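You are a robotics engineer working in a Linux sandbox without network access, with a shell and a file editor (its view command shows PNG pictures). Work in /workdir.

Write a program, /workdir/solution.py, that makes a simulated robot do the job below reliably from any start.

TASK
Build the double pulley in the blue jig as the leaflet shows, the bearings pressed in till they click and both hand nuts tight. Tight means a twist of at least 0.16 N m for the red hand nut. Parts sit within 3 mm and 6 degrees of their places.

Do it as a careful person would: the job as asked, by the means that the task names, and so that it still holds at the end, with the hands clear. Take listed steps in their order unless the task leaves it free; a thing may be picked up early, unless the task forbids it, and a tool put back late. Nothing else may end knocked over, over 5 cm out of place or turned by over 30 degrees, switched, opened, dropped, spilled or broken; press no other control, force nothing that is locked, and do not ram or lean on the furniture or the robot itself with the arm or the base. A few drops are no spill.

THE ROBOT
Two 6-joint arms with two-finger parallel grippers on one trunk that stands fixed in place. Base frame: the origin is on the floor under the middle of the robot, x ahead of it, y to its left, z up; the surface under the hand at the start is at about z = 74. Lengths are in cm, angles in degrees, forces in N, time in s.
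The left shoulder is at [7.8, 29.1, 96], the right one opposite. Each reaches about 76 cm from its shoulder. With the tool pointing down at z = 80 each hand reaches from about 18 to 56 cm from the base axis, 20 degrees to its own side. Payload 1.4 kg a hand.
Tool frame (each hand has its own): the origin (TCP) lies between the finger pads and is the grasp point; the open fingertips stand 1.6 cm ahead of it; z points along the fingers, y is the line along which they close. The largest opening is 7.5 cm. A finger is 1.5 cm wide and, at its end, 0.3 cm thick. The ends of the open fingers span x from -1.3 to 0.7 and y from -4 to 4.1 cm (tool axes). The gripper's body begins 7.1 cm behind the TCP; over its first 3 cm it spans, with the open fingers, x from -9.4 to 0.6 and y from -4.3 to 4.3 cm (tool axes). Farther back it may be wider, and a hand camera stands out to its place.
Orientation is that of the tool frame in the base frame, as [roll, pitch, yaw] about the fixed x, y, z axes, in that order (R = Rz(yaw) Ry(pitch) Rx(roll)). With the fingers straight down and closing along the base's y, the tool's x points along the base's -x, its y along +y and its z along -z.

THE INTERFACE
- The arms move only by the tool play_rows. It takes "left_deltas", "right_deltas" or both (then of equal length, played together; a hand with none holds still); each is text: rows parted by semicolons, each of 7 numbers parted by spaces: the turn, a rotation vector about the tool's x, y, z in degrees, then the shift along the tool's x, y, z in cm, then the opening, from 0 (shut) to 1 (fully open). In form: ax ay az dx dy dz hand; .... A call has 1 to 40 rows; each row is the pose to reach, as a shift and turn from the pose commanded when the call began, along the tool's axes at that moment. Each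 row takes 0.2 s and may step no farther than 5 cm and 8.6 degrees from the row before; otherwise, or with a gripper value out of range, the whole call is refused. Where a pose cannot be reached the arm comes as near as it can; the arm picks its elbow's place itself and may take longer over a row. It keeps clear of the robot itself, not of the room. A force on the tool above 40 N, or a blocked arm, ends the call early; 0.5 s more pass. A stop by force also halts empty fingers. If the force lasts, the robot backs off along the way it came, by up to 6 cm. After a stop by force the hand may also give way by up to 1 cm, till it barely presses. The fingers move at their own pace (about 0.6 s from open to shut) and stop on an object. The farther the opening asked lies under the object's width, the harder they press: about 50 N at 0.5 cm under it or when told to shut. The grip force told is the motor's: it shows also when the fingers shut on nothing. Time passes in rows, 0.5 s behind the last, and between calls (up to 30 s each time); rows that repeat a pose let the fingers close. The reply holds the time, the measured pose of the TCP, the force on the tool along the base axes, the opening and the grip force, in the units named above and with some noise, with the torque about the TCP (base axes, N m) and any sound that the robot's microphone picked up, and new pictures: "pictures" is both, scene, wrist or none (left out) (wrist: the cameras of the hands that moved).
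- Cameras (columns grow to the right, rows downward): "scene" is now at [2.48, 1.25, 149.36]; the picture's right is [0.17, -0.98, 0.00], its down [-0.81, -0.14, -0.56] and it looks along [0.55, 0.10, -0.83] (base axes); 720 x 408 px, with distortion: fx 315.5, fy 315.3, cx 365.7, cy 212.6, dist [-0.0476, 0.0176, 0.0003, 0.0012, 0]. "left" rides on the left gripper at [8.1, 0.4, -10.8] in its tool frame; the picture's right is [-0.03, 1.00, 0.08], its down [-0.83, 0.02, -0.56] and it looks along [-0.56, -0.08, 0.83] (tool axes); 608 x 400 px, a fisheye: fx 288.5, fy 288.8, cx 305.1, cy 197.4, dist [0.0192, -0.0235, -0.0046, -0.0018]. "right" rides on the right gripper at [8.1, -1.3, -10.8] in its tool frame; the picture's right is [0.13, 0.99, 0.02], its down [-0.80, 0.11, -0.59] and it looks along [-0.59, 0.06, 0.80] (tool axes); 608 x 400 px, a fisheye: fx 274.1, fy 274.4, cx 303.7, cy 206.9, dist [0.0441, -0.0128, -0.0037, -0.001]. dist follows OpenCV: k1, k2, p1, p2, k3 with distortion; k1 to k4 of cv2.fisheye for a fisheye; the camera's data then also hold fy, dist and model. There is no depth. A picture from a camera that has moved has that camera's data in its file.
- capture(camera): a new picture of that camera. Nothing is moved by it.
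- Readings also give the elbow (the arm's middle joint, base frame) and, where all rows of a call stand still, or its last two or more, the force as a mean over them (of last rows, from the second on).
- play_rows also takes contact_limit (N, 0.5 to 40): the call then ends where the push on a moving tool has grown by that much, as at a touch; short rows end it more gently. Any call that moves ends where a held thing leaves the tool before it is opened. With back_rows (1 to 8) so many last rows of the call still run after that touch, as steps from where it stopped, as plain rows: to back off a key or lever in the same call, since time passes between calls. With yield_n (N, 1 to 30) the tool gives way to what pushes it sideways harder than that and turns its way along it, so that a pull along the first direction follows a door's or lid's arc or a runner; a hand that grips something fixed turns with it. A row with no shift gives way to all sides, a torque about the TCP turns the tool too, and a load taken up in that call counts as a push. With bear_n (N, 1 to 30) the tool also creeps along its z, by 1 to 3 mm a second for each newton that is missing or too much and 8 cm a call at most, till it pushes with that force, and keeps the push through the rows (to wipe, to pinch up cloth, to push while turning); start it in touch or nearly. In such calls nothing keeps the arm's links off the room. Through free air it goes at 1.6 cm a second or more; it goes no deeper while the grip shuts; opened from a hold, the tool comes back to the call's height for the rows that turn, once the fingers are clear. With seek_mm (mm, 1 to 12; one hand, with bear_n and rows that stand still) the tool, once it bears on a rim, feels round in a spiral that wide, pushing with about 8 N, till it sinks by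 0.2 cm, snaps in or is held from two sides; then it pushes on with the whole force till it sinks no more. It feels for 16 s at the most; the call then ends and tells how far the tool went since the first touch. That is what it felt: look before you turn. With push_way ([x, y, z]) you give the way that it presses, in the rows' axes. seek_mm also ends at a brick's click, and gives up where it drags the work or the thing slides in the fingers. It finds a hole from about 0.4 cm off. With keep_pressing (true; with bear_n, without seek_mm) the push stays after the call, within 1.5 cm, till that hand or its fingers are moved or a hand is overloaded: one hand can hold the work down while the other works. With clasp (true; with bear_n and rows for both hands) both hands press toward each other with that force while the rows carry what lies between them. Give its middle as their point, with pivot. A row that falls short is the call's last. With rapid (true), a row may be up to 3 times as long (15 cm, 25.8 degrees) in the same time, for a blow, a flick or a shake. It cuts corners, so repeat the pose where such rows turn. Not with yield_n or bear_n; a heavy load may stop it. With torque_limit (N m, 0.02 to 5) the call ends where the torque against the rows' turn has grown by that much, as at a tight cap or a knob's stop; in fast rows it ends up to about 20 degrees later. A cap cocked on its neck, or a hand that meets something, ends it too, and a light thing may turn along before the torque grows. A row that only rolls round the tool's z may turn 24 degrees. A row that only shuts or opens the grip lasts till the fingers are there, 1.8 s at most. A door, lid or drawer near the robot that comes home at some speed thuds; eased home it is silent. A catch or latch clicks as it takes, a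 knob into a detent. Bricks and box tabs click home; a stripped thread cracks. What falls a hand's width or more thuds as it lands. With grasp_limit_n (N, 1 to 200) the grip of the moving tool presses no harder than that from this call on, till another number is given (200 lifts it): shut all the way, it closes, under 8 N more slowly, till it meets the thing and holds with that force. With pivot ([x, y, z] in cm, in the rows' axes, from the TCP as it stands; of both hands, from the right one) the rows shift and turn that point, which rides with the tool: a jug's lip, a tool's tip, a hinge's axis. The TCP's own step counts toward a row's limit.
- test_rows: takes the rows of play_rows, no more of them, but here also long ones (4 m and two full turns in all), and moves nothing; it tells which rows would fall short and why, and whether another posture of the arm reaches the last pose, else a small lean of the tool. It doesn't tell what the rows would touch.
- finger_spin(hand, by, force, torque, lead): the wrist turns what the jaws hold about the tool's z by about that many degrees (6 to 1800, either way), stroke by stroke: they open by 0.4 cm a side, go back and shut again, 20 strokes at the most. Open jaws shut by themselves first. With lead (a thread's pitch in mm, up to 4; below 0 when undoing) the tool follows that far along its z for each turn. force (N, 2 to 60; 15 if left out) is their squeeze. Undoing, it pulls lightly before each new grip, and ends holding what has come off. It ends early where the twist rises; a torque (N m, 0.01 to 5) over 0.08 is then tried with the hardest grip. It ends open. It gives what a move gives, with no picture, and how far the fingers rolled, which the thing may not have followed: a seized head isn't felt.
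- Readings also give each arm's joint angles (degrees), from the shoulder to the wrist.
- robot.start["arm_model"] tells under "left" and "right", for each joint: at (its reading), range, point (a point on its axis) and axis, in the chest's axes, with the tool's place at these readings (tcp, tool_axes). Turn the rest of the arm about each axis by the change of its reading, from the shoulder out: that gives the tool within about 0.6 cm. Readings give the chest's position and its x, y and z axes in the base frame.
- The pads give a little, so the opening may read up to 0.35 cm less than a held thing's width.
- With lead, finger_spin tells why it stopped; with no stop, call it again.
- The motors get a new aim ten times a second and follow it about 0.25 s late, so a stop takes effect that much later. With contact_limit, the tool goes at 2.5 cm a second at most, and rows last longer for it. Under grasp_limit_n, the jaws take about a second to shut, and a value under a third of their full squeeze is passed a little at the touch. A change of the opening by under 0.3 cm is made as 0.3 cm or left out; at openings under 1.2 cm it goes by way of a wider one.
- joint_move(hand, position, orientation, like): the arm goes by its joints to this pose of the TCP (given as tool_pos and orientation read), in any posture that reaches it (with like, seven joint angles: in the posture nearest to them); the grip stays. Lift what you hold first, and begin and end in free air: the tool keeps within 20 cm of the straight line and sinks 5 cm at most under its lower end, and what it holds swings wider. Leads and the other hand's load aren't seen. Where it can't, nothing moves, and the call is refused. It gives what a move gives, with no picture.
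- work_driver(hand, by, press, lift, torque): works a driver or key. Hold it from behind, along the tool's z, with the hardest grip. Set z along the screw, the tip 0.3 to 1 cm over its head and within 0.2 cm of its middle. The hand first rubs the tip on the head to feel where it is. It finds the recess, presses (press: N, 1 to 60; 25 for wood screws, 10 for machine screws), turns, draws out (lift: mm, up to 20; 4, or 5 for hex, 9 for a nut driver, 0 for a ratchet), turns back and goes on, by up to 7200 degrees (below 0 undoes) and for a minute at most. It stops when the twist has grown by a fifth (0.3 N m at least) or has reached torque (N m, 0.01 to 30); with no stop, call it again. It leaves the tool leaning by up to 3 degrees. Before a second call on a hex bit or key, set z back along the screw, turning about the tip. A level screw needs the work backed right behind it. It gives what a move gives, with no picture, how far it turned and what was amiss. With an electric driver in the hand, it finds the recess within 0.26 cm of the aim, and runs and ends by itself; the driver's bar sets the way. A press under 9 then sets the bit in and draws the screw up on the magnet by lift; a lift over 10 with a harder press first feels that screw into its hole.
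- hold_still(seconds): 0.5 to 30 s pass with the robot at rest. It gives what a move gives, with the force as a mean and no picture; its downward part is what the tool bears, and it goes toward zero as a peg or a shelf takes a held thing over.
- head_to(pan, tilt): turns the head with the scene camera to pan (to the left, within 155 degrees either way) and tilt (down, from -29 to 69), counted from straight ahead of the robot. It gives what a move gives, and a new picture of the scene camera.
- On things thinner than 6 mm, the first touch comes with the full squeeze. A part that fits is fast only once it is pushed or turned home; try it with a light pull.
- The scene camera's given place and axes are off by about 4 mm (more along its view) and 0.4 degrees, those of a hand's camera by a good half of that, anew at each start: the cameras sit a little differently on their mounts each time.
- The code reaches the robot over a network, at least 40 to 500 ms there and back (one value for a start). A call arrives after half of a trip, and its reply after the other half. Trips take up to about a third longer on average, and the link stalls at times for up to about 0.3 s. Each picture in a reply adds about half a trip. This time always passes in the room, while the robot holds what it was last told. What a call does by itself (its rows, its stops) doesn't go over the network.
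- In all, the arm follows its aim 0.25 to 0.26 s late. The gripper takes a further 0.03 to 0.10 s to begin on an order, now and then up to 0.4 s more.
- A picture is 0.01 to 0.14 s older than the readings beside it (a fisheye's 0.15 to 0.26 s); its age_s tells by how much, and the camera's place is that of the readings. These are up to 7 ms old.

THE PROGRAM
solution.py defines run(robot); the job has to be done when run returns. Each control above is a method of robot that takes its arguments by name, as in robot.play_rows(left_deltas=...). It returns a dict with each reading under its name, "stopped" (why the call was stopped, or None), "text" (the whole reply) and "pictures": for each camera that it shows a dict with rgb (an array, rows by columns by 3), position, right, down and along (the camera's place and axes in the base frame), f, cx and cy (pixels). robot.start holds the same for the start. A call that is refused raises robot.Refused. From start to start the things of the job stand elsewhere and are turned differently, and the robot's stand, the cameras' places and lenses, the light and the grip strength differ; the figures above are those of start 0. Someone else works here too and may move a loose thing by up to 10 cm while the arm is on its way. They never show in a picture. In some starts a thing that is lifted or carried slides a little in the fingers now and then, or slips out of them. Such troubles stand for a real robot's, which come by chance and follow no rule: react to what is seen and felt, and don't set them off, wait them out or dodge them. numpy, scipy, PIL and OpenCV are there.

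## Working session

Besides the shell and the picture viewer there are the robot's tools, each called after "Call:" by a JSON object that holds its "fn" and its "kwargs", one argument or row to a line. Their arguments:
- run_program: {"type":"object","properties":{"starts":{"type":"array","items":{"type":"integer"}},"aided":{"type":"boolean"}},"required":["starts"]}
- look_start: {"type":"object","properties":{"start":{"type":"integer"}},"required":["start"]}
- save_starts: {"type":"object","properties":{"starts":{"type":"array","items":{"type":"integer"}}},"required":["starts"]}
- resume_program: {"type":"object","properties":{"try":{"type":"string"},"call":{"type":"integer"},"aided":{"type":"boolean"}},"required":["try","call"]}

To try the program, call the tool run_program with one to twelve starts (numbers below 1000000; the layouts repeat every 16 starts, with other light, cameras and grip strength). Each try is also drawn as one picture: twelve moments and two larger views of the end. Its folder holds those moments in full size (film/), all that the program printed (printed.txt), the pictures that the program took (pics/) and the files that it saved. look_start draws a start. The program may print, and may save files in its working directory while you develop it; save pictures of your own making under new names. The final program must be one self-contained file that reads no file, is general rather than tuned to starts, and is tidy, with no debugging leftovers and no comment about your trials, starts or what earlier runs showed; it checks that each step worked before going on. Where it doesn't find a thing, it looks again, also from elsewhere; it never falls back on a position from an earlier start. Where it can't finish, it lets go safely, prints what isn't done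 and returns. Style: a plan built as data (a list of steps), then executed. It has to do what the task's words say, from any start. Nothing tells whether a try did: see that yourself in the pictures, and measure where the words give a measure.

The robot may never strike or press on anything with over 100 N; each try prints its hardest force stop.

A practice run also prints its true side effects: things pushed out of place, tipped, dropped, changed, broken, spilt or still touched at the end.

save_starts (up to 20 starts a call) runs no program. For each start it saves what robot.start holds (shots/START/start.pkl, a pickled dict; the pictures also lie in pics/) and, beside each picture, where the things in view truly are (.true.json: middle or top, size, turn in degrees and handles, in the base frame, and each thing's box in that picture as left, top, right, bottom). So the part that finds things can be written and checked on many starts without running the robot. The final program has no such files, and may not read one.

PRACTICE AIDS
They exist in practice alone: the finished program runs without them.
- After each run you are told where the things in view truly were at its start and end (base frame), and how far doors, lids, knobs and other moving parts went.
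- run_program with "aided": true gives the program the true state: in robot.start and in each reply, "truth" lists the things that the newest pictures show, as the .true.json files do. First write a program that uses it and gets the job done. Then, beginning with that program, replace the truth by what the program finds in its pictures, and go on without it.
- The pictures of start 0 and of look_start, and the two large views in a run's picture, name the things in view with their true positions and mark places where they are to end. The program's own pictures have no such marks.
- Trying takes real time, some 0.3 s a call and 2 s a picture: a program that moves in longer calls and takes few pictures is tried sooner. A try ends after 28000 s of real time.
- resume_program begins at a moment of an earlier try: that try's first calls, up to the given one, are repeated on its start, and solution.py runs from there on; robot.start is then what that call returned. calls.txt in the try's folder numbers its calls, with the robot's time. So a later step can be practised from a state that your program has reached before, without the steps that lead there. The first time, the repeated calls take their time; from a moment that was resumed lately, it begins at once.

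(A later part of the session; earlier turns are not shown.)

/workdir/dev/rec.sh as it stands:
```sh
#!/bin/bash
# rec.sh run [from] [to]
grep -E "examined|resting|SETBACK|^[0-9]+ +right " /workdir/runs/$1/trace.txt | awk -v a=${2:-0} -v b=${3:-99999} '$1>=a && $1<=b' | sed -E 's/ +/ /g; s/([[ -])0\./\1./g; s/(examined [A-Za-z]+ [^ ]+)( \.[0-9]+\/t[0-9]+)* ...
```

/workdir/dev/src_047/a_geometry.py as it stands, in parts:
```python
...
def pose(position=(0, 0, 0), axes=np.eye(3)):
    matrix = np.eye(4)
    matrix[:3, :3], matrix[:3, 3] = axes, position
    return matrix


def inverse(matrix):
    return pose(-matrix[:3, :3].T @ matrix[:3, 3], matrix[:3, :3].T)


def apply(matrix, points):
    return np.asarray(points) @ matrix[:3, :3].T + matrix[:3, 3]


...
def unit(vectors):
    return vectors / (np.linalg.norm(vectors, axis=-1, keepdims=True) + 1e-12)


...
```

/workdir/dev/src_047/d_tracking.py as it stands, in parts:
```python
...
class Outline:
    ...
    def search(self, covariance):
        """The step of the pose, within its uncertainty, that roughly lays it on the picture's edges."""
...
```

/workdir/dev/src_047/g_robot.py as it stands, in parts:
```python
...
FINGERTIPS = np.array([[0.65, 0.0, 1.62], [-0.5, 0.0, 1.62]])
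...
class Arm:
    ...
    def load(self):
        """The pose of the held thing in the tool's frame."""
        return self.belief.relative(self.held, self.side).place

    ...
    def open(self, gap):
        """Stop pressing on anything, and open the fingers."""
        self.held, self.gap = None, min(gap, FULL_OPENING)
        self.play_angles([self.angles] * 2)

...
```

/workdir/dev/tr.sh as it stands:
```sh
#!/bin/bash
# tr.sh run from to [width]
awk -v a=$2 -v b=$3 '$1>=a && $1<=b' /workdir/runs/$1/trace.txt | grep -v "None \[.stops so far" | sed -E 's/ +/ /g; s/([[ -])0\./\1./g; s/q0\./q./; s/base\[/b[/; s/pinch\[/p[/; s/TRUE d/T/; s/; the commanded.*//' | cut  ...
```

Call:
{"fn": "run_program", "kwargs": {
  "starts": [224,225,226,227,228,229,230,231,232,233,234,235]
}}

```text
start 224: the program ran to its end; ended at 1677 s after 685 calls; force stops 0; side effects: none; picture: runs/047_start224/film.png
truly, at the start (base frame, cm): studded side plate middle [39.7, 19.4, 77.1], turned 121.0 degrees; orange cable guard middle [48.9, 30.5, 76.0], turned 45.0 degrees; drilled side plate middle [48.9, -11.9, 75.3], turned 107.0 degrees; brass bush middle [32.6, 12.8, 75.0], turned 42.0 degrees; black pulley wheel middle [58.1, 45.3, 75.0], turned -142.0 degrees; white spacer middle [39.5, 31.9, 74.5], turned -131.0 degrees; brass bush middle [34.1, -6.1, 75.0], turned 139.0 degrees; black pulley wheel middle [46.4, -29.7, 75.0], turned 59.0 degrees; white spacer middle [37.9, 37.4, 74.5], turned -98.0 degrees; ball bearing middle [60.1, 14.0, 74.5], turned 78.0 degrees; red hand nut middle [29.6, 36.0, 75.1], turned -111.0 degrees; ball bearing middle [35.6, -15.3, 74.5], turned 2.0 degrees; red hand nut middle [62.7, -7.7, 75.1], turned 166.0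 degrees; plate rest middle [48.3, -11.8, 74.5], turned -70.0 degrees
truly, at the end (base frame, cm): studded side plate middle [51.8, 11.4, 79.1], turned 93.0 degrees; orange cable guard middle [51.9, 11.4, 78.4], turned 95.0 degrees; drilled side plate middle [51.9, 11.4, 80.6], turned 93.0 degrees; black pulley wheel middle [51.7, 15.9, 78.2], turned 143.0 degrees; black pulley wheel middle [52.1, 6.9, 78.2], turned 112.0 degrees; red hand nut middle [51.5, 15.9, 82.1], turned -177.0 degrees; red hand nut middle [52.0, 7.0, 82.1], turned 111.0 degrees
The pulley is built.

start 225: the program ran to its end; ended at 1878 s after 792 calls; force stops 0; side effects: none; picture: runs/047_start225/film.png
truly, at the start (base frame, cm): studded side plate middle [68.4, 36.3, 76.5], turned -79.0 degrees; orange cable guard middle [61.0, 4.1, 75.4], turned -94.0 degrees; drilled side plate middle [63.6, -17.7, 74.9], turned 129.0 degrees; brass bush middle [40.8, -10.3, 74.4], turned -8.0 degrees; black pulley wheel middle [37.1, -22.2, 74.5], turned -22.0 degrees; white spacer middle [35.7, -1.6, 73.9], turned 32.0 degrees; brass bush middle [52.2, -15.7, 74.4], turned 50.0 degrees; black pulley wheel middle [51.8, 39.2, 74.5], turned 120.0 degrees; white spacer middle [64.6, -30.4, 73.9], turned 3.0 degrees; ball bearing middle [38.2, 14.8, 73.9], turned -141.0 degrees; red hand nut middle [41.5, 11.4, 74.6], turned -169.0 degrees; ball bearing middle [32.1, 10.3, 73.9], turned -139.0 degrees; red hand nut middle [27.9, 33.8, 74.6], turned -88.0 degrees
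truly, at the end (base frame, cm): studded side plate middle [52.6, 3.7, 78.4], turned -83.0 degrees; orange cable guard middle [52.6, 3.7, 77.7], turned -83.0 degrees; drilled side plate middle [52.7, 3.8, 79.9], turned 97.0 degrees; black pulley wheel middle [53.2, -0.7, 77.5], turned 14.0 degrees; black pulley wheel middle [52.1, 8.1, 77.5], turned 54.0 degrees; ball bearing middle [52.1, 8.1, 78.3], turned -135.0 degrees; red hand nut middle [52.0, 8.2, 81.4], turned 111.0 degrees; ball bearing middle [53.2, -0.7, 78.3], turned -154.0 degrees; red hand nut middle [53.2, -0.5, 81.4], turned 104.0 degrees; yellow weight plate middle [28.9, 82.7, 77.1], turned 8.0 degrees; red weight plate middle [28.2, 87.0, 79.0], turned 8.0 degrees; blue weight plate middle [27.6, 91.4, 77.9], turned 8.0 degrees
To put the second wheel on: the wheel does not show between the fingers.
The pulley is built.

start 226: the program ran to its end; ended at 2085 s after 892 calls; force stops 0; side effects: none; picture: runs/047_start226/film.png
truly, at the start (base frame, cm): studded side plate middle [44.0, 27.6, 76.7], turned 93.0 degrees; orange cable guard middle [39.5, 16.6, 75.6], turned -167.0 degrees; drilled side plate middle [58.3, -20.5, 74.9], turned -59.0 degrees; brass bush middle [42.1, -29.9, 74.6], turned -147.0 degrees; black pulley wheel middle [38.6, 3.4, 74.6], turned -119.0 degrees; white spacer middle [33.3, -4.6, 74.0], turned -68.0 degrees; brass bush middle [33.7, -25.7, 74.6], turned 105.0 degrees; black pulley wheel middle [35.3, -39.1, 74.6], turned 70.0 degrees; white spacer middle [32.3, -0.3, 74.0], turned 154.0 degrees; ball bearing middle [60.7, 18.9, 74.0], turned -12.0 degrees; red hand nut middle [31.4, 17.8, 74.7], turned -14.0 degrees; ball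 bearing middle [58.1, -3.9, 74.0], turned 62.0 degrees; red hand nut middle [41.1, -8.9, 74.7], turned -11.0 degrees; plate rest middle [58.4, -20.2, 74.1], turned -76.0 degrees
truly, at the end (base frame, cm): studded side plate middle [51.4, -0.3, 78.7], turned 86.0 degrees; orange cable guard middle [51.4, -0.3, 77.9], turned -94.0 degrees; drilled side plate middle [51.4, -0.3, 80.2], turned -94.0 degrees; black pulley wheel middle [51.7, 4.2, 77.8], turned -136.0 degrees; black pulley wheel middle [51.0, -4.8, 77.8], turned 139.0 degrees; red hand nut middle [51.2, -4.8, 81.7], turned 10.0 degrees; red hand nut middle [51.7, 4.4, 81.7], turned 83.0 degrees; yellow weight plate middle [44.2, 81.9, 77.2], turned -4.0 degrees; red weight plate middle [44.5, 86.3, 79.1], turned -4.0 degrees
To lay the drilled plate on: the right arm was stopped: stopped in row 9 (right hand): the held thing left the tool; the commanded pose is now the measured one.
The pulley is built.

start 227: the program ran to its end; ended at 2014 s after 868 calls; force stops 0; side effects: none; picture: runs/047_start227/film.png
truly, at the start (base frame, cm): studded side plate middle [65.0, -10.1, 77.8], turned -63.0 degrees; orange cable guard middle [36.4, 13.8, 76.7], turned -152.0 degrees; drilled side plate middle [64.2, -33.1, 76.0], turned 95.0 degrees; brass bush middle [50.3, 13.5, 75.7], turned 149.0 degrees; black pulley wheel middle [53.3, -27.6, 75.7], turned 138.0 degrees; white spacer middle [38.5, 0.4, 75.1], turned -28.0 degrees; brass bush middle [47.0, 8.6, 75.7], turned 109.0 degrees; black pulley wheel middle [49.2, -36.7, 75.7], turned 53.0 degrees; white spacer middle [35.8, -20.0, 75.1], turned -123.0 degrees; ball bearing middle [33.7, 23.0, 75.1], turned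 -160.0 degrees; red hand nut middle [46.5, 22.5, 75.8], turned -73.0 degrees; ball bearing middle [44.4, -8.5, 75.1], turned 109.0 degrees; red hand nut middle [39.4, -24.6, 75.8], turned 55.0 degrees
truly, at the end (base frame, cm): studded side plate middle [52.7, -8.5, 79.8], turned -90.0 degrees; orange cable guard middle [52.8, -8.6, 79.0], turned 90.0 degrees; drilled side plate middle [52.8, -8.6, 81.3], turned -90.0 degrees; black pulley wheel middle [52.7, -4.0, 78.9], turned -164.0 degrees; black pulley wheel middle [52.7, -13.1, 78.9], turned 128.0 degrees; ball bearing middle [52.7, -13.1, 79.7], turned 126.0 degrees; red hand nut middle [52.8, -13.1, 82.8], turned -36.0 degrees; ball bearing middle [52.7, -4.0, 79.7], turned 129.0 degrees; red hand nut middle [52.6, -4.0, 82.8], turned -179.0 degrees; yellow weight plate middle [39.4, 72.8, 78.3], turned 1.0 degrees; red weight plate middle [39.3, 77.2, 80.2], turned 1.0 degrees; blue weight plate middle [39.3, 81.6, 79.1], turned 1.0 degrees; slotted plate holder middle [39.3, 83.8, 75.9], turned -89.0 degrees
To put the second bearing on: the bearing does not show between the fingers.
The pulley is built.

start 228: the program ran to its end; ended at 1513 s after 649 calls; force stops 0; side effects: none; picture: runs/047_start228/film.png
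truly, at the start (base frame, cm): studded side plate middle [57.5, -10.4, 77.8], turned -157.0 degrees; orange cable guard middle [28.6, -48.7, 76.6], turned -94.0 degrees; drilled side plate middle [44.6, -58.3, 76.1], turned 61.0 degrees; brass bush middle [41.5, -26.6, 75.6], turned 88.0 degrees; black pulley wheel middle [70.6, -26.2, 75.7], turned -55.0 degrees; white spacer middle [42.9, -19.9, 75.1], turned -172.0 degrees; brass bush middle [61.2, -49.7, 75.6], turned 160.0 degrees; black pulley wheel middle [35.8, -45.3, 75.7], turned 123.0 degrees; white spacer middle [47.4, -64.3, 75.1], turned 46.0 degrees; ball bearing middle [49.3, 2.1, 75.1], turned -145.0 degrees; red hand nut middle [30.8, -38.1, 75.8], turned -118.0 degrees; ball bearing middle [41.8, -37.3, 75.1], turned -121.0 degrees; red hand nut middle [62.3, -36.2, 75.8], turned -101.0 degrees; plate rest middle [44.2, -58.4, 75.2], turned -99.0 degrees
truly, at the end (base frame, cm): studded side plate middle [50.6, -38.1, 79.7], turned -122.0 degrees; orange cable guard middle [50.5, -38.1, 79.0], turned -122.0 degrees; drilled side plate middle [50.5, -38.2, 81.3], turned -122.0 degrees; brass bush middle [53.0, -34.3, 78.0], turned 79.0 degrees; black pulley wheel middle [48.1, -41.9, 78.8], turned -23.0 degrees; white spacer middle [53.0, -34.3, 80.6], turned 147.0 degrees; brass bush middle [48.2, -41.9, 78.0], turned 153.0 degrees; black pulley wheel middle [53.0, -34.3, 78.8], turned 163.0 degrees; white spacer middle [48.2, -41.9, 80.6], turned 74.0 degrees; ball bearing middle [48.1, -41.9, 79.6], turned 140.0 degrees; red hand nut middle [52.9, -34.4, 82.7], turned -140.0 degrees; ball bearing middle [53.0, -34.3, 79.6], turned -78.0 degrees; red hand nut middle [48.0, -41.9, 82.7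], turned 148.0 degrees; plate rest middle [44.1, -58.3, 75.2], turned -99.0 degrees
To put the first hand nut on: the hand nut does not show between the fingers.
The pulley is built.

start 229: the program ran to its end; ended at 2026 s after 848 calls; force stops 0; side effects: none; picture: runs/047_start229/film.png
truly, at the start (base frame, cm): studded side plate middle [59.7, 4.7, 78.0], turned -132.0 degrees; orange cable guard middle [61.9, -22.1, 76.9], turned 30.0 degrees; drilled side plate middle [50.6, -37.9, 76.3], turned 116.0 degrees; brass bush middle [39.0, -15.8, 76.0], turned 114.0 degrees; black pulley wheel middle [43.6, 20.1, 76.0], turned 150.0 degrees; white spacer middle [30.8, -50.0, 75.5], turned -123.0 degrees; brass bush middle [36.2, -0.8, 76.0], turned 19.0 degrees; black pulley wheel middle [31.3, -33.7, 76.0], turned -33.0 degrees; white spacer middle [28.2, -27.8, 75.5], turned 120.0 degrees; ball bearing middle [62.1, -6.2, 75.5], turned 67.0 degrees; red hand nut middle [30.0, -11.6, 76.1], turned 144.0 degrees; ball bearing middle [41.3, -34.9, 75.5], turned 87.0 degrees; red hand nut middle [47.6, -58.6, 76.1], turned 95.0 degrees; plate rest middle [50.9, -38.4, 75.6], turned -75.0 degrees
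truly, at the end (base frame, cm): studded side plate middle [51.3, -17.0, 79.9], turned -101.0 degrees; orange cable guard middle [51.3, -17.0, 79.2], turned -102.0 degrees; drilled side plate middle [51.2, -17.0, 81.3], turned -101.0 degrees; brass bush middle [50.4, -21.3, 78.2], turned 106.0 degrees; black pulley wheel middle [50.4, -21.3, 79.0], turned -16.0 degrees; white spacer middle [52.1, -12.8, 80.7], turned -63.0 degrees; black pulley wheel middle [52.1, -12.8, 79.0], turned 45.0 degrees; white spacer middle [50.4, -21.3, 80.7], turned 69.0 degrees; ball bearing middle [50.4, -21.3, 79.8], turned 100.0 degrees; red hand nut middle [50.6, -21.2, 82.7], turned 0.0 degrees; ball bearing middle [52.1, -12.8, 79.8], turned 117.0 degrees; red hand nut middle [52.2, -12.7, 82.7], turned 72.0 degrees; yellow weight plate middle [54.2, 65.4, 78.7], turned -11.0 degrees; red weight plate middle [55.0, 69.7, 80.5], turned -11.0 degrees; plate rest middle [50.9, -38.4, 75.6], turned -75.0 degrees; blue weight plate middle [55.8, 74.1, 79.5], turned -11.0 degrees
To stand the guard on its pins: the right arm was stopped: stopped in row 9 (right hand): the held thing left the tool; the commanded pose is now the measured one.
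To put the second wheel on: the right arm was stopped: stopped in row 11 (right hand): the held thing left the tool; the commanded pose is now the measured one.
The pulley is built.

start 230: the program ran to its end; ended at 1610 s after 647 calls; force stops 0; side effects: none; picture: runs/047_start230/film.png
truly, at the start (base frame, cm): studded side plate middle [54.4, 37.4, 76.4], turned -11.0 degrees; orange cable guard middle [33.5, 27.5, 75.3], turned -29.0 degrees; drilled side plate middle [51.9, -21.8, 74.6], turned -65.0 degrees; brass bush middle [46.6, 24.8, 74.3], turned -55.0 degrees; black pulley wheel middle [37.9, 35.9, 74.3], turned -4.0 degrees; white spacer middle [45.1, 19.1, 73.7], turned 48.0 degrees; brass bush middle [31.6, 13.5, 74.3], turned 45.0 degrees; black pulley wheel middle [39.2, -21.2, 74.3], turned 107.0 degrees; white spacer middle [36.8, -9.8, 73.7], turned -110.0 degrees; ball bearing middle [53.0, 8.4, 73.7], turned -149.0 degrees; red hand nut middle [32.4, -31.1, 74.4], turned -173.0 degrees; ball bearing middle [30.9, 8.7, 73.7], turned -105.0 degrees; red hand nut middle [33.0, 0.2, 74.4], turned 67.0 degrees; plate rest middle [52.2, -22.1, 73.8], turned -92.0 degrees
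truly, at the end (base frame, cm): studded side plate middle [45.6, 4.7, 78.3], turned -90.0 degrees; orange cable guard middle [45.5, 4.7, 77.6], turned -91.0 degrees; drilled side plate middle [45.5, 4.7, 79.9], turned 90.0 degrees; black pulley wheel middle [45.6, 9.1, 77.4], turned -86.0 degrees; black pulley wheel middle [45.6, 0.2, 77.4], turned 164.0 degrees; red hand nut middle [45.7, 0.3, 81.3], turned 36.0 degrees; red hand nut middle [45.5, 9.0, 81.3], turned -107.0 degrees; yellow weight plate middle [31.6, 85.9, 76.9], turned 1.0 degrees; red weight plate middle [31.5, 90.3, 78.8], turned 1.0 degrees
The pulley is built.

start 231: the program ran to its end; ended at 1741 s after 734 calls; force stops 0; side effects: none; picture: runs/047_start231/film.png
truly, at the start (base frame, cm): studded side plate middle [62.7, 10.7, 76.5], turned -59.0 degrees; orange cable guard middle [67.4, 22.1, 75.4], turned 66.0 degrees; drilled side plate middle [56.0, -21.6, 74.6], turned 129.0 degrees; brass bush middle [55.9, 25.9, 74.4], turned 56.0 degrees; black pulley wheel middle [43.3, 30.3, 74.4], turned -55.0 degrees; white spacer middle [51.3, 18.6, 73.8], turned -113.0 degrees; brass bush middle [57.3, -30.6, 74.4], turned 0.0 degrees; black pulley wheel middle [33.5, -8.5, 74.4], turned 180.0 degrees; white spacer middle [45.8, -1.4, 73.8], turned 109.0 degrees; ball bearing middle [38.5, -1.7, 73.8], turned 83.0 degrees; red hand nut middle [43.2, 8.5, 74.5], turned 124.0 degrees; ball bearing middle [63.6, 31.6, 73.8], turned 133.0 degrees; red hand nut middle [33.1, 11.1, 74.5], turned 51.0 degrees; yellow weight plate middle [30.7, 82.8, 77.0], turned 7.0 degrees; red weight plate middle [30.2, 87.1, 78.9], turned 7.0 degrees
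truly, at the end (base frame, cm): studded side plate middle [52.9, 3.3, 78.4], turned -84.0 degrees; orange cable guard middle [53.0, 3.3, 77.7], turned 95.0 degrees; drilled side plate middle [53.0, 3.4, 79.9], turned -84.0 degrees; black pulley wheel middle [52.4, 7.7, 77.5], turned -109.0 degrees; black pulley wheel middle [53.3, -1.2, 77.5], turned -168.0 degrees; ball bearing middle [52.4, 7.7, 78.3], turned 108.0 degrees; red hand nut middle [52.3, 7.7, 81.4], turned -145.0 degrees; ball bearing middle [53.3, -1.2, 78.3], turned 92.0 degrees; red hand nut middle [53.3, -1.0, 81.4], turned 129.0 degrees; yellow weight plate middle [30.7, 82.8, 77.0], turned 7.0 degrees
To put the first bush on: the bush does not show between the fingers.
The pulley is built.

start 232: the program ran to its end; ended at 2063 s after 857 calls; force stops 1, the hardest at 65 N; side effects: none; picture: runs/047_start232/film.png
truly, at the start (base frame, cm): studded side plate middle [66.8, 33.8, 77.0], turned -128.0 degrees; orange cable guard middle [30.2, -15.1, 75.9], turned -159.0 degrees; drilled side plate middle [60.1, -16.7, 75.4], turned 82.0 degrees; brass bush middle [33.4, 15.8, 75.0], turned -142.0 degrees; black pulley wheel middle [46.8, 42.7, 75.0], turned 137.0 degrees; white spacer middle [35.1, 37.6, 74.5], turned -62.0 degrees; brass bush middle [37.2, -14.2, 75.0], turned 122.0 degrees; black pulley wheel middle [36.6, -21.2, 75.0], turned 63.0 degrees; white spacer middle [58.5, 8.2, 74.5], turned 152.0 degrees; ball bearing middle [35.5, 28.4, 74.5], turned 117.0 degrees; red hand nut middle [37.0, 3.3, 75.1], turned 159.0 degrees; ball bearing middle [45.5, 15.9, 74.5], turned 85.0 degrees; red hand nut middle [34.2, -4.9, 75.1], turned 68.0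 degrees; plate rest middle [59.9, -17.2, 74.6], turned -73.0 degrees
truly, at the end (base frame, cm): studded side plate middle [52.1, 5.3, 78.8], turned -94.0 degrees; orange cable guard middle [52.1, 5.3, 78.1], turned -94.0 degrees; drilled side plate middle [52.1, 5.3, 80.3], turned 87.0 degrees; black pulley wheel middle [52.3, 9.6, 78.0], turned 58.0 degrees; black pulley wheel middle [51.8, 1.1, 78.0], turned 96.0 degrees; red hand nut middle [52.3, 9.7, 81.6], turned 114.0 degrees; red hand nut middle [51.9, 1.2, 81.6], turned 43.0 degrees; yellow weight plate middle [43.8, 87.3, 77.7], turned -3.0 degrees
The pulley is built.

start 233: the program ran to its end; ended at 1957 s after 700 calls; force stops 0; side effects: none; picture: runs/047_start233/film.png
truly, at the start (base frame, cm): studded side plate middle [52.0, 30.8, 77.1], turned -97.0 degrees; orange cable guard middle [37.4, 19.7, 76.0], turned 158.0 degrees; drilled side plate middle [52.3, -17.6, 75.4], turned 67.0 degrees; brass bush middle [62.4, -11.5, 75.0], turned 118.0 degrees; black pulley wheel middle [34.2, 45.5, 75.0], turned 124.0 degrees; white spacer middle [62.1, 12.8, 74.4], turned -29.0 degrees; brass bush middle [39.9, 28.1, 75.0], turned 126.0 degrees; black pulley wheel middle [44.4, -28.3, 75.0], turned -54.0 degrees; white spacer middle [31.0, -11.7, 74.4], turned -6.0 degrees; ball bearing middle [60.5, 7.3, 74.4], turned -84.0 degrees; red hand nut middle [33.0, 31.4, 75.1], turned -13.0 degrees; ball bearing middle [33.3, -24.6, 74.4], turned -165.0 degrees; red hand nut middle [31.0, 9.7, 75.1], turned -86.0 degrees; plate rest middle [52.8, -17.6, 74.6], turned -122.0 degrees
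truly, at the end (base frame, cm): studded side plate middle [52.1, 9.4, 79.1], turned -89.0 degrees; orange cable guard middle [52.2, 9.4, 78.3], turned 90.0 degrees; drilled side plate middle [52.2, 9.4, 80.6], turned 91.0 degrees; black pulley wheel middle [52.1, 14.0, 78.2], turned 41.0 degrees; black pulley wheel middle [52.2, 4.9, 78.2], turned -3.0 degrees; ball bearing middle [52.2, 4.9, 79.0], turned -101.0 degrees; red hand nut middle [51.9, 14.0, 82.1], turned 145.0 degrees; ball bearing middle [52.1, 14.0, 79.0], turned -120.0 degrees; red hand nut middle [52.0, 4.9, 82.1], turned 144.0 degrees
To put the second bush on: the fingers shut to 2.4 cm, which does not suit the bush.
The pulley is built.

start 234: the program ran to its end; ended at 1777 s after 797 calls; force stops 0; side effects: none; picture: runs/047_start234/film.png
truly, at the start (base frame, cm): studded side plate middle [71.2, 2.0, 76.3], turned 64.0 degrees; orange cable guard middle [35.3, -33.8, 75.2], turned 55.0 degrees; drilled side plate middle [52.0, -45.6, 74.6], turned -43.0 degrees; brass bush middle [44.9, -32.0, 74.2], turned 1.0 degrees; black pulley wheel middle [61.6, 21.4, 74.2], turned 39.0 degrees; white spacer middle [44.0, 23.9, 73.6], turned -79.0 degrees; brass bush middle [46.1, 17.5, 74.2], turned -35.0 degrees; black pulley wheel middle [40.3, -53.2, 74.2], turned 40.0 degrees; white spacer middle [61.1, -50.1, 73.6], turned -151.0 degrees; ball bearing middle [51.2, 21.7, 73.6], turned -159.0 degrees; red hand nut middle [42.8, -37.3, 74.3], turned 31.0 degrees; ball bearing middle [67.1, -17.0, 73.6], turned 151.0 degrees; red hand nut middle [37.9, -8.9, 74.3], turned 174.0 degrees; yellow weight plate middle [63.8, 66.0, 76.8], turned -14.0 degrees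; red weight plate middle [64.9, 70.3, 78.7], turned -14.0 degrees; blue weight plate middle [65.9, 74.6, 77.6], turned -14.0 degrees
truly, at the end (base frame, cm): studded side plate middle [56.4, -16.0, 78.2], turned 75.0 degrees; orange cable guard middle [56.4, -16.1, 77.5], turned 75.0 degrees; drilled side plate middle [56.4, -16.0, 79.7], turned 75.0 degrees; black pulley wheel middle [55.3, -20.3, 77.3], turned 14.0 degrees; white spacer middle [55.3, -20.3, 79.0], turned -126.0 degrees; black pulley wheel middle [57.5, -11.7, 77.3], turned 116.0 degrees; white spacer middle [57.5, -11.8, 79.0], turned -106.0 degrees; ball bearing middle [55.3, -20.3, 78.1], turned 149.0 degrees; red hand nut middle [55.4, -20.4, 81.1], turned -55.0 degrees; ball bearing middle [57.5, -11.7, 78.1], turned 147.0 degrees; red hand nut middle [57.6, -11.7, 81.1], turned 32.0 degrees; plate rest middle [51.5, -45.7, 73.8], turned -79.0 degrees
The pulley is built.

start 235: the program ran to its end; ended at 711 s after 291 calls; force stops 0; side effects: none; picture: runs/047_start235/film.png
truly, at the start (base frame, cm): studded side plate middle [57.1, 7.8, 76.6], turned 115.0 degrees; orange cable guard middle [59.4, -3.6, 75.5], turned -4.0 degrees; drilled side plate middle [54.7, -36.1, 75.0], turned 88.0 degrees; brass bush middle [37.6, -11.3, 74.6], turned -126.0 degrees; black pulley wheel middle [58.5, 23.3, 74.6], turned -76.0 degrees; white spacer middle [34.7, 10.1, 74.1], turned -59.0 degrees; brass bush middle [62.4, 0.0, 74.6], turned 11.0 degrees; black pulley wheel middle [26.1, -42.2, 74.6], turned -22.0 degrees; white spacer middle [31.3, -14.9, 74.1], turned -64.0 degrees; ball bearing middle [34.7, -5.1, 74.1], turned 136.0 degrees; red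 hand nut middle [49.4, 24.1, 74.7], turned -70.0 degrees; ball bearing middle [47.7, -36.0, 74.1], turned 120.0 degrees; red hand nut middle [28.7, -34.1, 74.7], turned 132.0 degrees; plate rest middle [54.5, -35.6, 74.2], turned -67.0 degrees; yellow weight plate middle [50.6, 72.8, 77.3], turned -10.0 degrees; red weight plate middle [51.4, 77.2, 79.1], turned -10.0 degrees
truly, at the end (base frame, cm): studded side plate middle [49.0, -9.5, 78.5], turned 80.0 degrees; orange cable guard middle [49.0, -9.5, 77.8], turned 80.0 degrees; drilled side plate middle [54.7, -36.1, 75.0], turned 88.0 degrees; brass bush middle [49.8, -5.3, 76.8], turned -163.0 degrees; black pulley wheel middle [58.5, 23.3, 74.6], turned -76.0 degrees; white spacer middle [34.7, 10.1, 74.1], turned -59.0 degrees; brass bush middle [69.2, 5.0, 74.6], turned -38.0 degrees; black pulley wheel middle [26.1, -42.2, 74.6], turned -22.0 degrees; white spacer middle [31.3, -14.9, 74.1], turned -64.0 degrees; ball bearing middle [34.7, -5.1, 74.1], turned 136.0 degrees; red hand nut middle [49.4, 24.1, 74.7], turned -70.0 degrees; ball bearing middle [47.7, -36.0, 74.1], turned 120.0 degrees; red hand nut middle [28.7, -34.1, 74.7], turned 132.0 degrees; yellow weight plate middle [50.6, 72.8, 77.3], turned -10.0 degrees; red weight plate middle [51.4, 77.2, 79.1], turned -10.0 degrees; blue weight plate middle [52.1, 81.5, 78.1], turned -10.0 degrees
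To put the first bush on: the right arm was stopped: stopped in row 5 (right hand): the held thing left the tool; the commanded pose is now the measured one.
To put the second bush on: the left arm was stopped: stopped in row 9 (left hand): the held thing left the tool; the commanded pose is now the measured one.
To put the second bush on: the fingers shut to 0.0 cm, which does not suit the bush.
To put the second bush on: the fingers do not get round the bush.
To put the second bush on: the fingers do not get round the bush.
To put the second bush on: the fingers shut to 0.0 cm, which does not suit the bush.
To put the second bush on: no hand can get at the fallen bush.
To put the second bush on: no hand can get at the fallen bush.
Not done: put the second bush on; put the first wheel on; put the second wheel on; put the first bearing on; put the second bearing on; press the first bearing in till it clicks; press the second bearing in till it clicks; put the first spacer on; put the second spacer on; lay the drilled plate on; put the first hand nut on; put the second hand nut on; tighten the first hand nut; tighten the second hand nut; make sure that the first hand nut is still tight.
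```

```bash
cd /workdir; n=$(grep "passed its limit" runs/047_start232/trace.txt | head -1 | cut -d' ' -f1); dev/tr.sh 047_start232 $((n-22)) $((n+8)) 150 | head -20; python3 - <<E
import pickle
log,views,st=pickle.load(open('/workdir/runs/047_start232/log.pkl','rb'))
for i in range($n-12,$n+3):
    n,kw,r=log[i-1]
    if n=='play_rows':
        s='left' if 'left_deltas' in kw else 'right'
        print(i,r[s+'_tool_pos'],r[s+'_wrist_force'],r[s+'_opening'],(r['stopped'] or '')[:90])
E
```

```text
263 look l bear6 q.73/2.7/78 b[-4.64 .04 3.34] y-99.0 t6.5 p[.35 -.15 2.40] op2.84 F-0 
265 look l bear6 q.73/2.1/63 b[-4.64 .03 3.29] y-99.0 t6.0 p[.15 -.06 1.86] op1.44 F0 
268 push 8 False
270 look l bear6 q.71/2.1/77 b[-4.65 .02 3.29] y-98.8 t5.8 p[.05 -.17 1.89] op2.84 F-0 
272 look l bear6 q.74/1.1/76 b[-4.65 .01 3.28] y-98.7 t5.6 p[.25 .10 2.58] op2.84 F0 
274 look l bear6 q.71/1.5/63 b[-4.65 .01 3.27] y-98.6 t5.4 p[.11 -.10 1.91] op1.44 F-1 
284 >> play_rows stopped in row 3 (left hand): the force on the tool passed its limit at 65 N (the readings are from after the stop)
285 push 40 True
289 confirm l bear6 q.79/1.3/62 b[-4.61 .01 2.67] y-98.5 t1.3 p[-.81 -1.45 6.37] op2.84 F-1 
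289 STEP put the first spacer on cpu 80 scale .927
290 take spac7 left cost .5 pitch 15 roll 0 at [34.47 37.84] q [ 15 22 135 6 2 6] to [52.30 9.48] [ -25 65 42 79 -12 -130]
292 take l spac7 q.85/1.2/76 b[33.97 20.21 -1.87] y-95.2 t0.2 p[-.03 -.25 12.28] op3.52 F1 
273 [51.63, 0.78, 82.08] [2.4, -0.2, -0.8] 1.44 
275 [51.57, 0.81, 81.9] [3.7, -2.4, 5.2] 1.44 
276 [51.57, 0.88, 81.77] [2.0, -1.3, 6.9] 1.44 
277 [51.48, 0.85, 81.62] [2.6, -1.3, 11.8] 1.44 
278 [51.31, 0.91, 81.46] [-3.3, 1.7, 14.9] 1.44 
279 [51.4, 1.03, 81.36] [-1.3, 0.2, 18.3] 1.44 
280 [51.09, 0.96, 81.06] [4.7, -2.9, 21.9] 1.44 
281 [51.08, 1.13, 80.92] [1.9, -2.3, 25.0] 1.44 
282 [50.96, 1.21, 80.29] [2.0, -0.8, 26.4] 1.44 
283 [50.94, 1.29, 80.17] [1.5, -1.6, 30.5] 1.44 
284 [51.77, 0.68, 81.38] [-0.7, 0.2, 2.1] 1.44 stopped in row 3 (left hand): the force on the tool passed its limit at 65 N (the readings
285 [51.33, 0.93, 81.4] [-2.2, 1.6, -0.5] 1.44 
286 [51.13, 1.0, 81.32] [0.8, 0.0, 3.3] 2.84 
```

```bash
cd /workdir && dev/rec.sh 047_start235 | head -40; grep "take bush" runs/047_start235/trace.txt | cut -c1-120 | head -12
```

```text
77 SETBACK the right arm was stopped: stopped in row 5 (right hand): the held thing left the tool; the command
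93 examined True .65/t1 [36.40 -11.01 .00] t0 
127 SETBACK the left arm was stopped: stopped in row 9 (left hand): the held thing left the tool; the commande
145 examined True .58/t108 [62.11 -1.28 1.24] t108 
145 right bush9 right cost 42 pitch 44 roll -10 rel 152 w 1.62
156 SETBACK the fingers shut to .0 cm, which does not suit the bush
170 examined True .61/t110 [61.67 -3.12 1.33] t110 
170 right bush9 right cost 42 pitch 29 roll -29 rel -84 w 1.62
191 SETBACK the fingers do not get round the bush
205 examined True .62/t110 [61.87 -2.99 1.30] t109 
205 right bush9 right cost 44 pitch -12 roll 30 rel 100 w 1.62
226 SETBACK the fingers do not get round the bush
240 examined True .58/t108 [63.12 -2.85 1.21] t106 
240 right bush9 right cost 34 pitch 47 roll -20 rel -60 w 1.62
259 SETBACK the fingers shut to .0 cm, which does not suit the bush
274 examined True .63/t109 [67.68 4.75 1.22] t108 
274 right bush9 left cost 65 pitch 0 roll 36 rel -112 w 1.62
274 SETBACK no hand can get at the fallen bush
288 examined True .63/t109 [67.66 4.76 1.23] t109 
288 right bush9 left cost 73 pitch 32 roll 44 rel -84 w 1.62
288 SETBACK no hand can get at the fallen bush
68  take bush4 right cost 0.0 pitch 15 roll 0 at [36.45 -10.95] q [ 31  33 115  17   1   6] to [48.98 -5.11] [ 29  61  5
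93  take bush4 right cost 0.2 pitch 15 roll 0 at [36.20 -11.31] q [ 30  32 116  18  -8 -25] to [48.64 -5.06] [ 29  56  6
116  take bush9 left cost 6.6 pitch 40 roll 0 at [60.79 0.77] q [-28  69  53  17   1   1] to [46.98 -13.77] [ -54   85  
145  take bush9 right cost 41.8 pitch 43 roll -10 at [62.32 -0.44] q [ 23  77  41  25 -29 -46] to [62.32 -0.44] [ 23  77
170  take bush9 right cost 42.2 pitch 25 roll -29 at [62.05 -5.25] q [ 20  66  62  18 -25 -82] to [62.05 -5.25] [ 20  66
205  take bush9 right cost 43.6 pitch -10 roll 30 at [61.97 -4.70] q [17 67 63 17 -8 97] to [61.97 -4.70] [17 67 63 17 -
240  take bush9 right cost 34.3 pitch 44 roll -20 at [62.88 -5.29] q [ 17  70  58  14 -37 -64] to [62.88 -5.29] [ 17  70
```

```bash
cd /workdir && dev/tr.sh 047_start235 120 127 110 | cut -c1-110; dev/tr.sh 047_start235 146 156 100; dev/tr.sh 047_start235 172 180 100;  dev/tr.sh 047_start235 242 259 100; cd dev; python3 ov.py 047_start235 bush 150 154 178 213 253 257
```

```text
120 take l bush9 q.78/2.0/42 b[12.39 -12.29 -2.03] y-77.9 t0.2 p[-.04 .14 12.81] op3.51 F-2 
122 close_in l bush9 q.73/2.2/168 b[12.32 -12.40 -2.03] y-77.8 t0.2 p[-.05 -.07 4.14] op3.51 F-0 
124 close_in l bush9 q.72/1.3/181 b[12.30 -12.37 -2.03] y-78.0 t0.2 p[-.06 -.05 2.09] op3.51 F0 
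126 grasp l bush9 q.73/2.7/157 b[12.36 -12.32 -2.03] y-77.1 t1.1 p[-.04 -.04 2.06] op1.53 F-1 
127 >> play_rows stopped in row 9 (left hand): the held thing left the tool
127 SETBACK the left arm was stopped: stopped in row 9 (left hand): the held thing left the tool
148 take r bush9 q.75/3.3/106 b[11.09 -13.34 -.80] y-83.2 t108.8 p[.57 -1.65 11.32] op3.51 F1 
150 close_in r bush9 q.79/3.2/148 b[11.04 -13.25 -.76] y-80.4 t109.3 p[1.77 -.80 3.57] op3.51 F-1 
152 close_in r bush9 q.78/2.2/156 b[11.10 -13.30 -.80] y-80.2 t109.5 p[1.39 -.14 .06] op3.51 F3 
154 close_in r bush9 q.79/1.6/156 b[11.10 -13.31 -.82] y-79.9 t109.6 p[1.61 -.20 .12] op3.51 F0 
156 SETBACK the fingers shut to .0 cm, which does not suit the bush
173 take r bush9 q.70/1.7/115 b[8.87 -13.24 -.64] y140.5 t110.3 p[-1.94 -5.01 10.41] op3.51 F1 !bear
175 close_in r bush9 q.68/2.7/153 b[8.92 -13.30 -.66] y139.0 t110.0 p[-1.32 -1.53 2.86] op3.51 F-2 
177 close_in r bush9 q.66/2.4/148 b[8.93 -13.29 -.69] y139.2 t110.0 p[-1.67 -.83 .69] op3.51 F-1 
179 close_in r bush9 q.66/2.2/151 b[8.96 -13.31 -.69] y138.2 t110.1 p[-1.60 -1.54 2.92] op3.51 F0 
243 take r bush9 q.67/2.8/126 b[9.61 -14.76 -.76] y73.4 t108.6 p[-2.18 -4.18 11.43] op3.51 F1 
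245 close_in r bush9 q.74/1.7/155 b[9.61 -14.79 -.75] y74.0 t108.5 p[-1.75 -1.06 3.06] op3.51 F-2 
247 close_in r bush9 q.73/2.9/157 b[9.52 -14.85 -.66] y74.2 t108.7 p[-1.39 -.44 .37] op3.51 F2 
249 close_in r bush9 q.71/1.4/155 b[9.48 -14.84 -.63] y74.3 t108.8 p[-1.41 -.46 .37] op3.51 F1 
251 close_in r bush9 q.68/1.3/155 b[9.47 -14.83 -.61] y73.8 t108.8 p[-1.38 -.46 .38] op3.51 F1 
253 close_in r bush9 q.69/1.3/154 b[9.47 -14.81 -.60] y73.7 t108.8 p[-1.44 -.43 .34] op3.51 F1 
255 close_in r bush9 q.68/1.7/155 b[9.50 -14.82 -.59] y73.8 t108.8 p[-1.47 -.45 .38] op3.51 F-1 
257 close_in r bush9 q.69/0.8/154 b[9.50 -14.81 -.59] y73.7 t108.8 p[-1.43 -.45 .36] op3.51 F2 
259 SETBACK the fingers shut to .0 cm, which does not suit the bushTraceback (most recent call last):
  File "/workdir/dev/ov.py", line 38, in <module>
    grid([crop(run,views,int(n.strip('-')),kind,draw=not n.endswith('-')) for n in sys.argv[3:]])
          ~~~~^^^^^^^^^^^^^^^^^^^^^^^^^^^^^^^^^^^^^^^^^^^^^^^^^^^^^^^^^^^
  File "/workdir/dev/ov.py", line 17, in crop
    d=load(run,n); P=S.Picture(d); cam,things,hand=views[n] if n in views else (None,[],None)
  File "/workdir/dev/ov.py", line 15, in load
    f=files(run)[n]; d=json.load(open(f[:-4]+'.json')); d['rgb']=np.array(Image.open(f))[...,:3]; return d
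      ~~~~~~~~~~^^^
KeyError: 178
```

View /workdir/dev/v0.png

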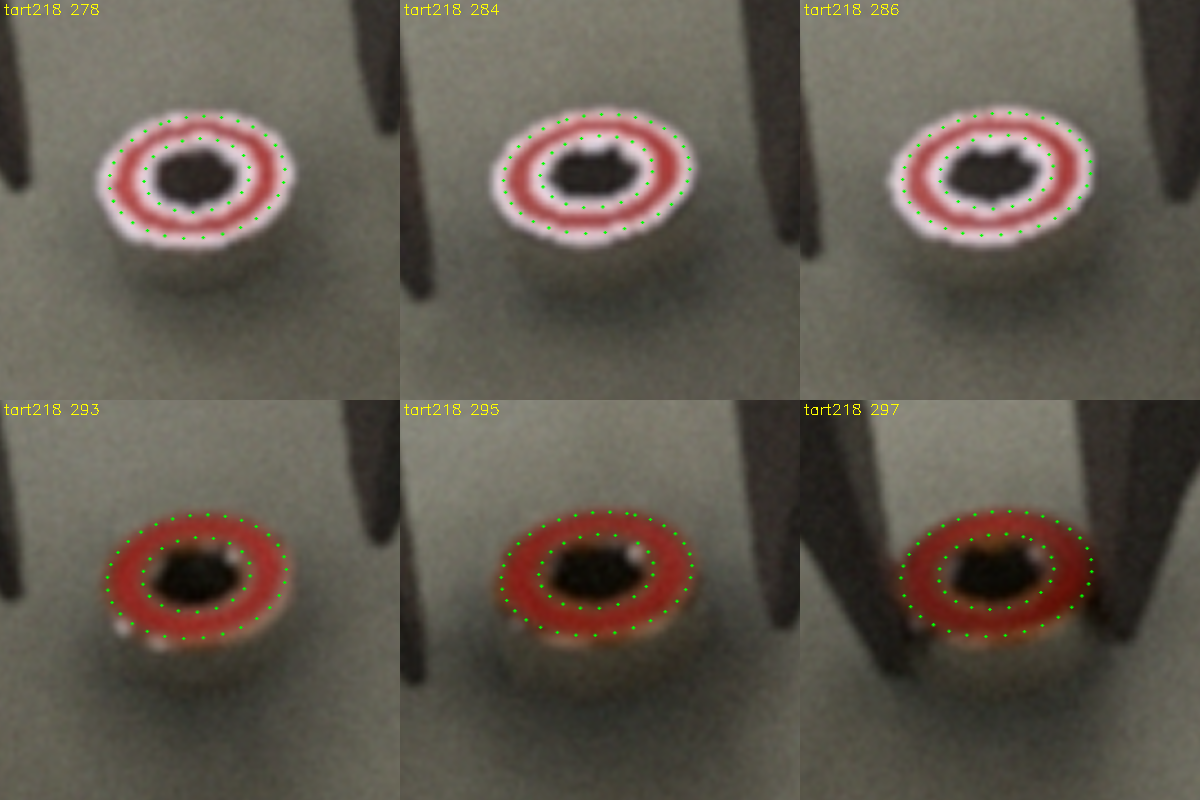

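```bash
cd /workdir/dev; python3 ov.py 047_start235 bush 154 177 257; grep -A1 "PRESENT" /dev/null; cat p_drop.py; cat > press.py <<'E'
import pickle,glob,sys,re,numpy as np
for g in sys.argv[1:]:
  out=[]
  for d in sorted(glob.glob(f'/workdir/runs/{g}')):
    log,_,_=pickle.load(open(d+'/log.pkl','rb'))
    for i,(n,kw,r) in enumerate(log):
        if n=='play_rows' and isinstance(r,dict) and re.search('heard:.*(snap|click)',r['text']):
            s='left' if 'left_deltas' in kw else 'right'; p=log[i-1][2]
            out.append(f"{d[-3:]}:{p[s+'_wrist_force'][2]:.0f}/{p[s+'_tool_pos'][2]-r[s+'_tool_pos'][2]:.1f}"+('!' if r['stopped'] else ''))
  print(' '.join(out))
E
python3 press.py '038_*' '040_*' '047_*'
```

```text
def _drop(f,kind,done):
    f.stand_up_strays()
    if done: return
    arm=f.fetch(kind,0); done.append(1); rs=np.random.default_rng(int(abs(f.belief.scale)*1e6)+REC.n)
    P=Planner(f.workplace).resting(arm)@inverse(arm.load); arm.travel(P)
    arm.glide(pose(arm.place[:3,3]-rs.uniform(2,7)*Z,arm.place[:3,:3]@turn(Y,rs.choice([-1,1])*rs.uniform(15,35))@turn(X,rs.uniform(-10,10))),1.0)
    arm.gap=7.5; arm.play([arm.command]*3); arm.gap=0; arm.play([arm.command]*3)
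    raise Setback('test drop')
def build_plan(): return [Step('survey',Fitter.survey)]+[Step('drop '+k.name,_drop,(k,[])) for k in (GUARD,NUT,BUSH,SPACER,NUT,BEARING,WHEEL)]+[Step('end',Fitter.withdraw)]
_co2=carry_out
def carry_out(f,s): _co2(f,s); return True
TRIES=4
200:10/0.2 200:11/0.2 201:11/0.1 201:15/0.1 202:11/0.2 202:12/0.2 203:11/0.1 203:14/0.2 204:16/0.1 204:10/0.1 205:10/0.3 205:10/0.3 206:10/0.2 206:12/0.2 207:12/0.1 207:15/0.2 208:12/0.1 208:10/0.1 209:12/0.2 209:12/0.2 210:11/0.2 210:11/0.2 211:10/0.2 211:11/0.1
212:14/0.2 212:25/0.4 213:10/0.1 213:11/0.1 214:11/0.2 214:11/0.1 215:9/0.2 215:10/0.1 217:12/0.1 217:3/0.6 218:11/0.2 218:12/0.2 219:10/0.2 219:10/0.2 220:10/0.2 220:12/0.1 221:13/0.2 221:10/0.3 222:12/0.2 222:10/0.1 223:10/0.1 223:11/0.2
224:12/0.2 224:11/0.1 225:12/0.1 225:12/0.2 226:10/0.2 226:18/0.3 227:11/0.3 227:11/0.2 228:10/0.3 228:23/0.4 229:12/0.1 229:12/0.1 230:10/0.2 230:14/0.2 231:11/0.2 231:11/0.3 232:11/0.2 232:30/-1.2! 233:12/0.1 233:10/0.2 234:12/0.2 234:12/0.1
```

View /workdir/dev/v0.png

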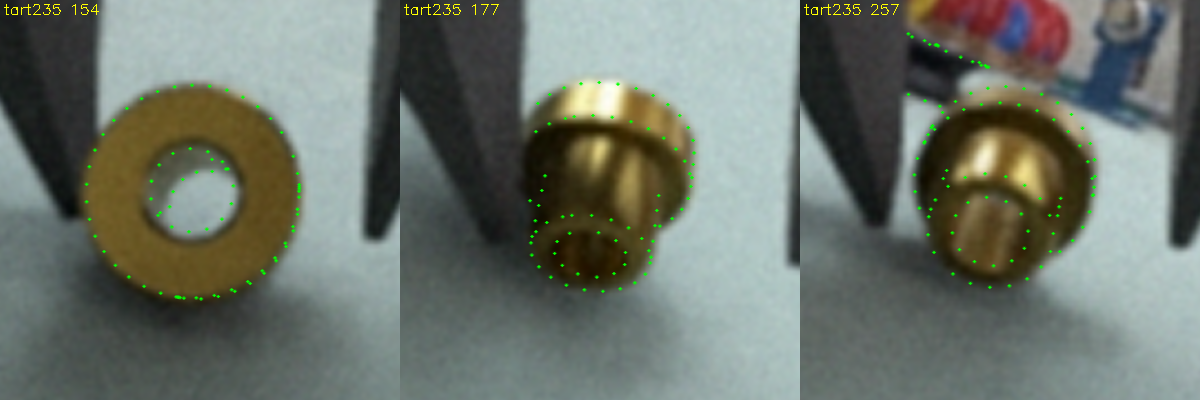

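```bash
cd /workdir/dev; cat > press2.py <<'E'
import pickle,glob,sys,re,numpy as np
sys.path.insert(0,'/workdir'); import solution as S
rows=[]
for g in sys.argv[1:]:
  for d in sorted(glob.glob(f'/workdir/runs/{g}')):
    log,views,_=pickle.load(open(d+'/log.pkl','rb')); last=None
    for l in open(d+'/trace.txt'):
        if re.match(r'\d+\s+look ',l): last=int(l.split()[0])
        m=re.match(r'(\d+)\s+push (\d\d) (\w+)',l)
        if m:
            cam,things,(tool,op,sc)=views[last]; it=S.inverse(tool)
            P=lambda p:it@S.pose(p[:3,3]*sc,p[:3,:3])
            B=min((P(p) for n,p,q in things if n=='bearing'),key=lambda p:np.linalg.norm(p[:3,3])); up=[P(p) for n,p,q in things if n=='jig'][0][:3,2]
            fw=S.unit(np.cross(S.Y,up)); tip=S.FINGERTIPS[0]-0.15*S.X-S.apply(B,S.Z*sc)
            F=max(log[i][2][cam+'_wrist_force'][2] for i in range(last,int(m[1])-2))
            rows.append((F,d[-3:],m[3],np.degrees(B[:3,2]@fw),np.degrees((B[:3,2]-up)[1]),tip@fw,tip[1],np.degrees(np.arcsin(-up[0])),np.degrees(up[1])))
rows.sort(reverse=True)
for r in rows[:12]: print('F%.0f %s %s lean fw %.1f side %.1f tip %.2f %.2f pitch %.0f roll %.1f'%r)
A=np.array([r[3:] for r in rows[12:]]); print('rest mean',A.mean(0).round(2),'sd',A.std(0).round(2)); print('rest cocked',[tuple(np.round(r[3:6],1)) for r in rows[12:] if np.hypot(r[3],r[4])>4])
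E
python3 press2.py '038_*' '040_*' '047_*'
```

```text
F33 215 False lean fw -6.2 side -0.9 tip 0.13 -0.02 pitch 20 roll 0.0
F30 232 True lean fw -4.8 side 2.4 tip -0.10 -0.13 pitch 25 roll -0.2
F28 200 False lean fw -5.9 side -2.1 tip -0.11 0.08 pitch 15 roll -0.2
F25 212 True lean fw 10.4 side 1.6 tip 0.05 -0.07 pitch 25 roll -0.1
F23 228 True lean fw -5.2 side 0.6 tip -0.14 -0.06 pitch 15 roll -0.3
F18 226 True lean fw 0.5 side 0.3 tip -0.07 -0.04 pitch 30 roll 0.1
F16 204 True lean fw 1.6 side -0.1 tip -0.11 0.04 pitch 25 roll 0.1
F15 207 True lean fw 2.6 side -0.1 tip -0.01 -0.01 pitch 15 roll -0.2
F15 201 True lean fw 3.1 side -0.2 tip -0.07 -0.03 pitch 25 roll -0.0
F14 203 True lean fw 3.2 side 1.2 tip 0.07 0.03 pitch 20 roll -0.0
F14 230 True lean fw 1.2 side 0.2 tip -0.01 -0.20 pitch 25 roll -0.0
F14 212 True lean fw 4.3 side 0.3 tip -0.01 0.03 pitch 25 roll 0.1
rest mean [3.38 0.02 -0.12 -0.01 21.31 -0.00] sd [1.92 0.45 0.08 0.08 4.35 0.11]
rest cocked [(7.9, 1.1, -0.2), (5.5, 0.6, -0.0), (4.0, 0.3, -0.1), (5.8, -0.5, -0.1), (13.4, 1.0, -0.4), (5.5, 0.8, -0.2), (4.3, 0.2, 0.0), (4.5, 0.5, -0.1), (5.6, 0.0, -0.2), (6.5, 0.1, -0.2), (6.8, 0.7, -0.2), (4.1, 0.1, -0.2)]
```

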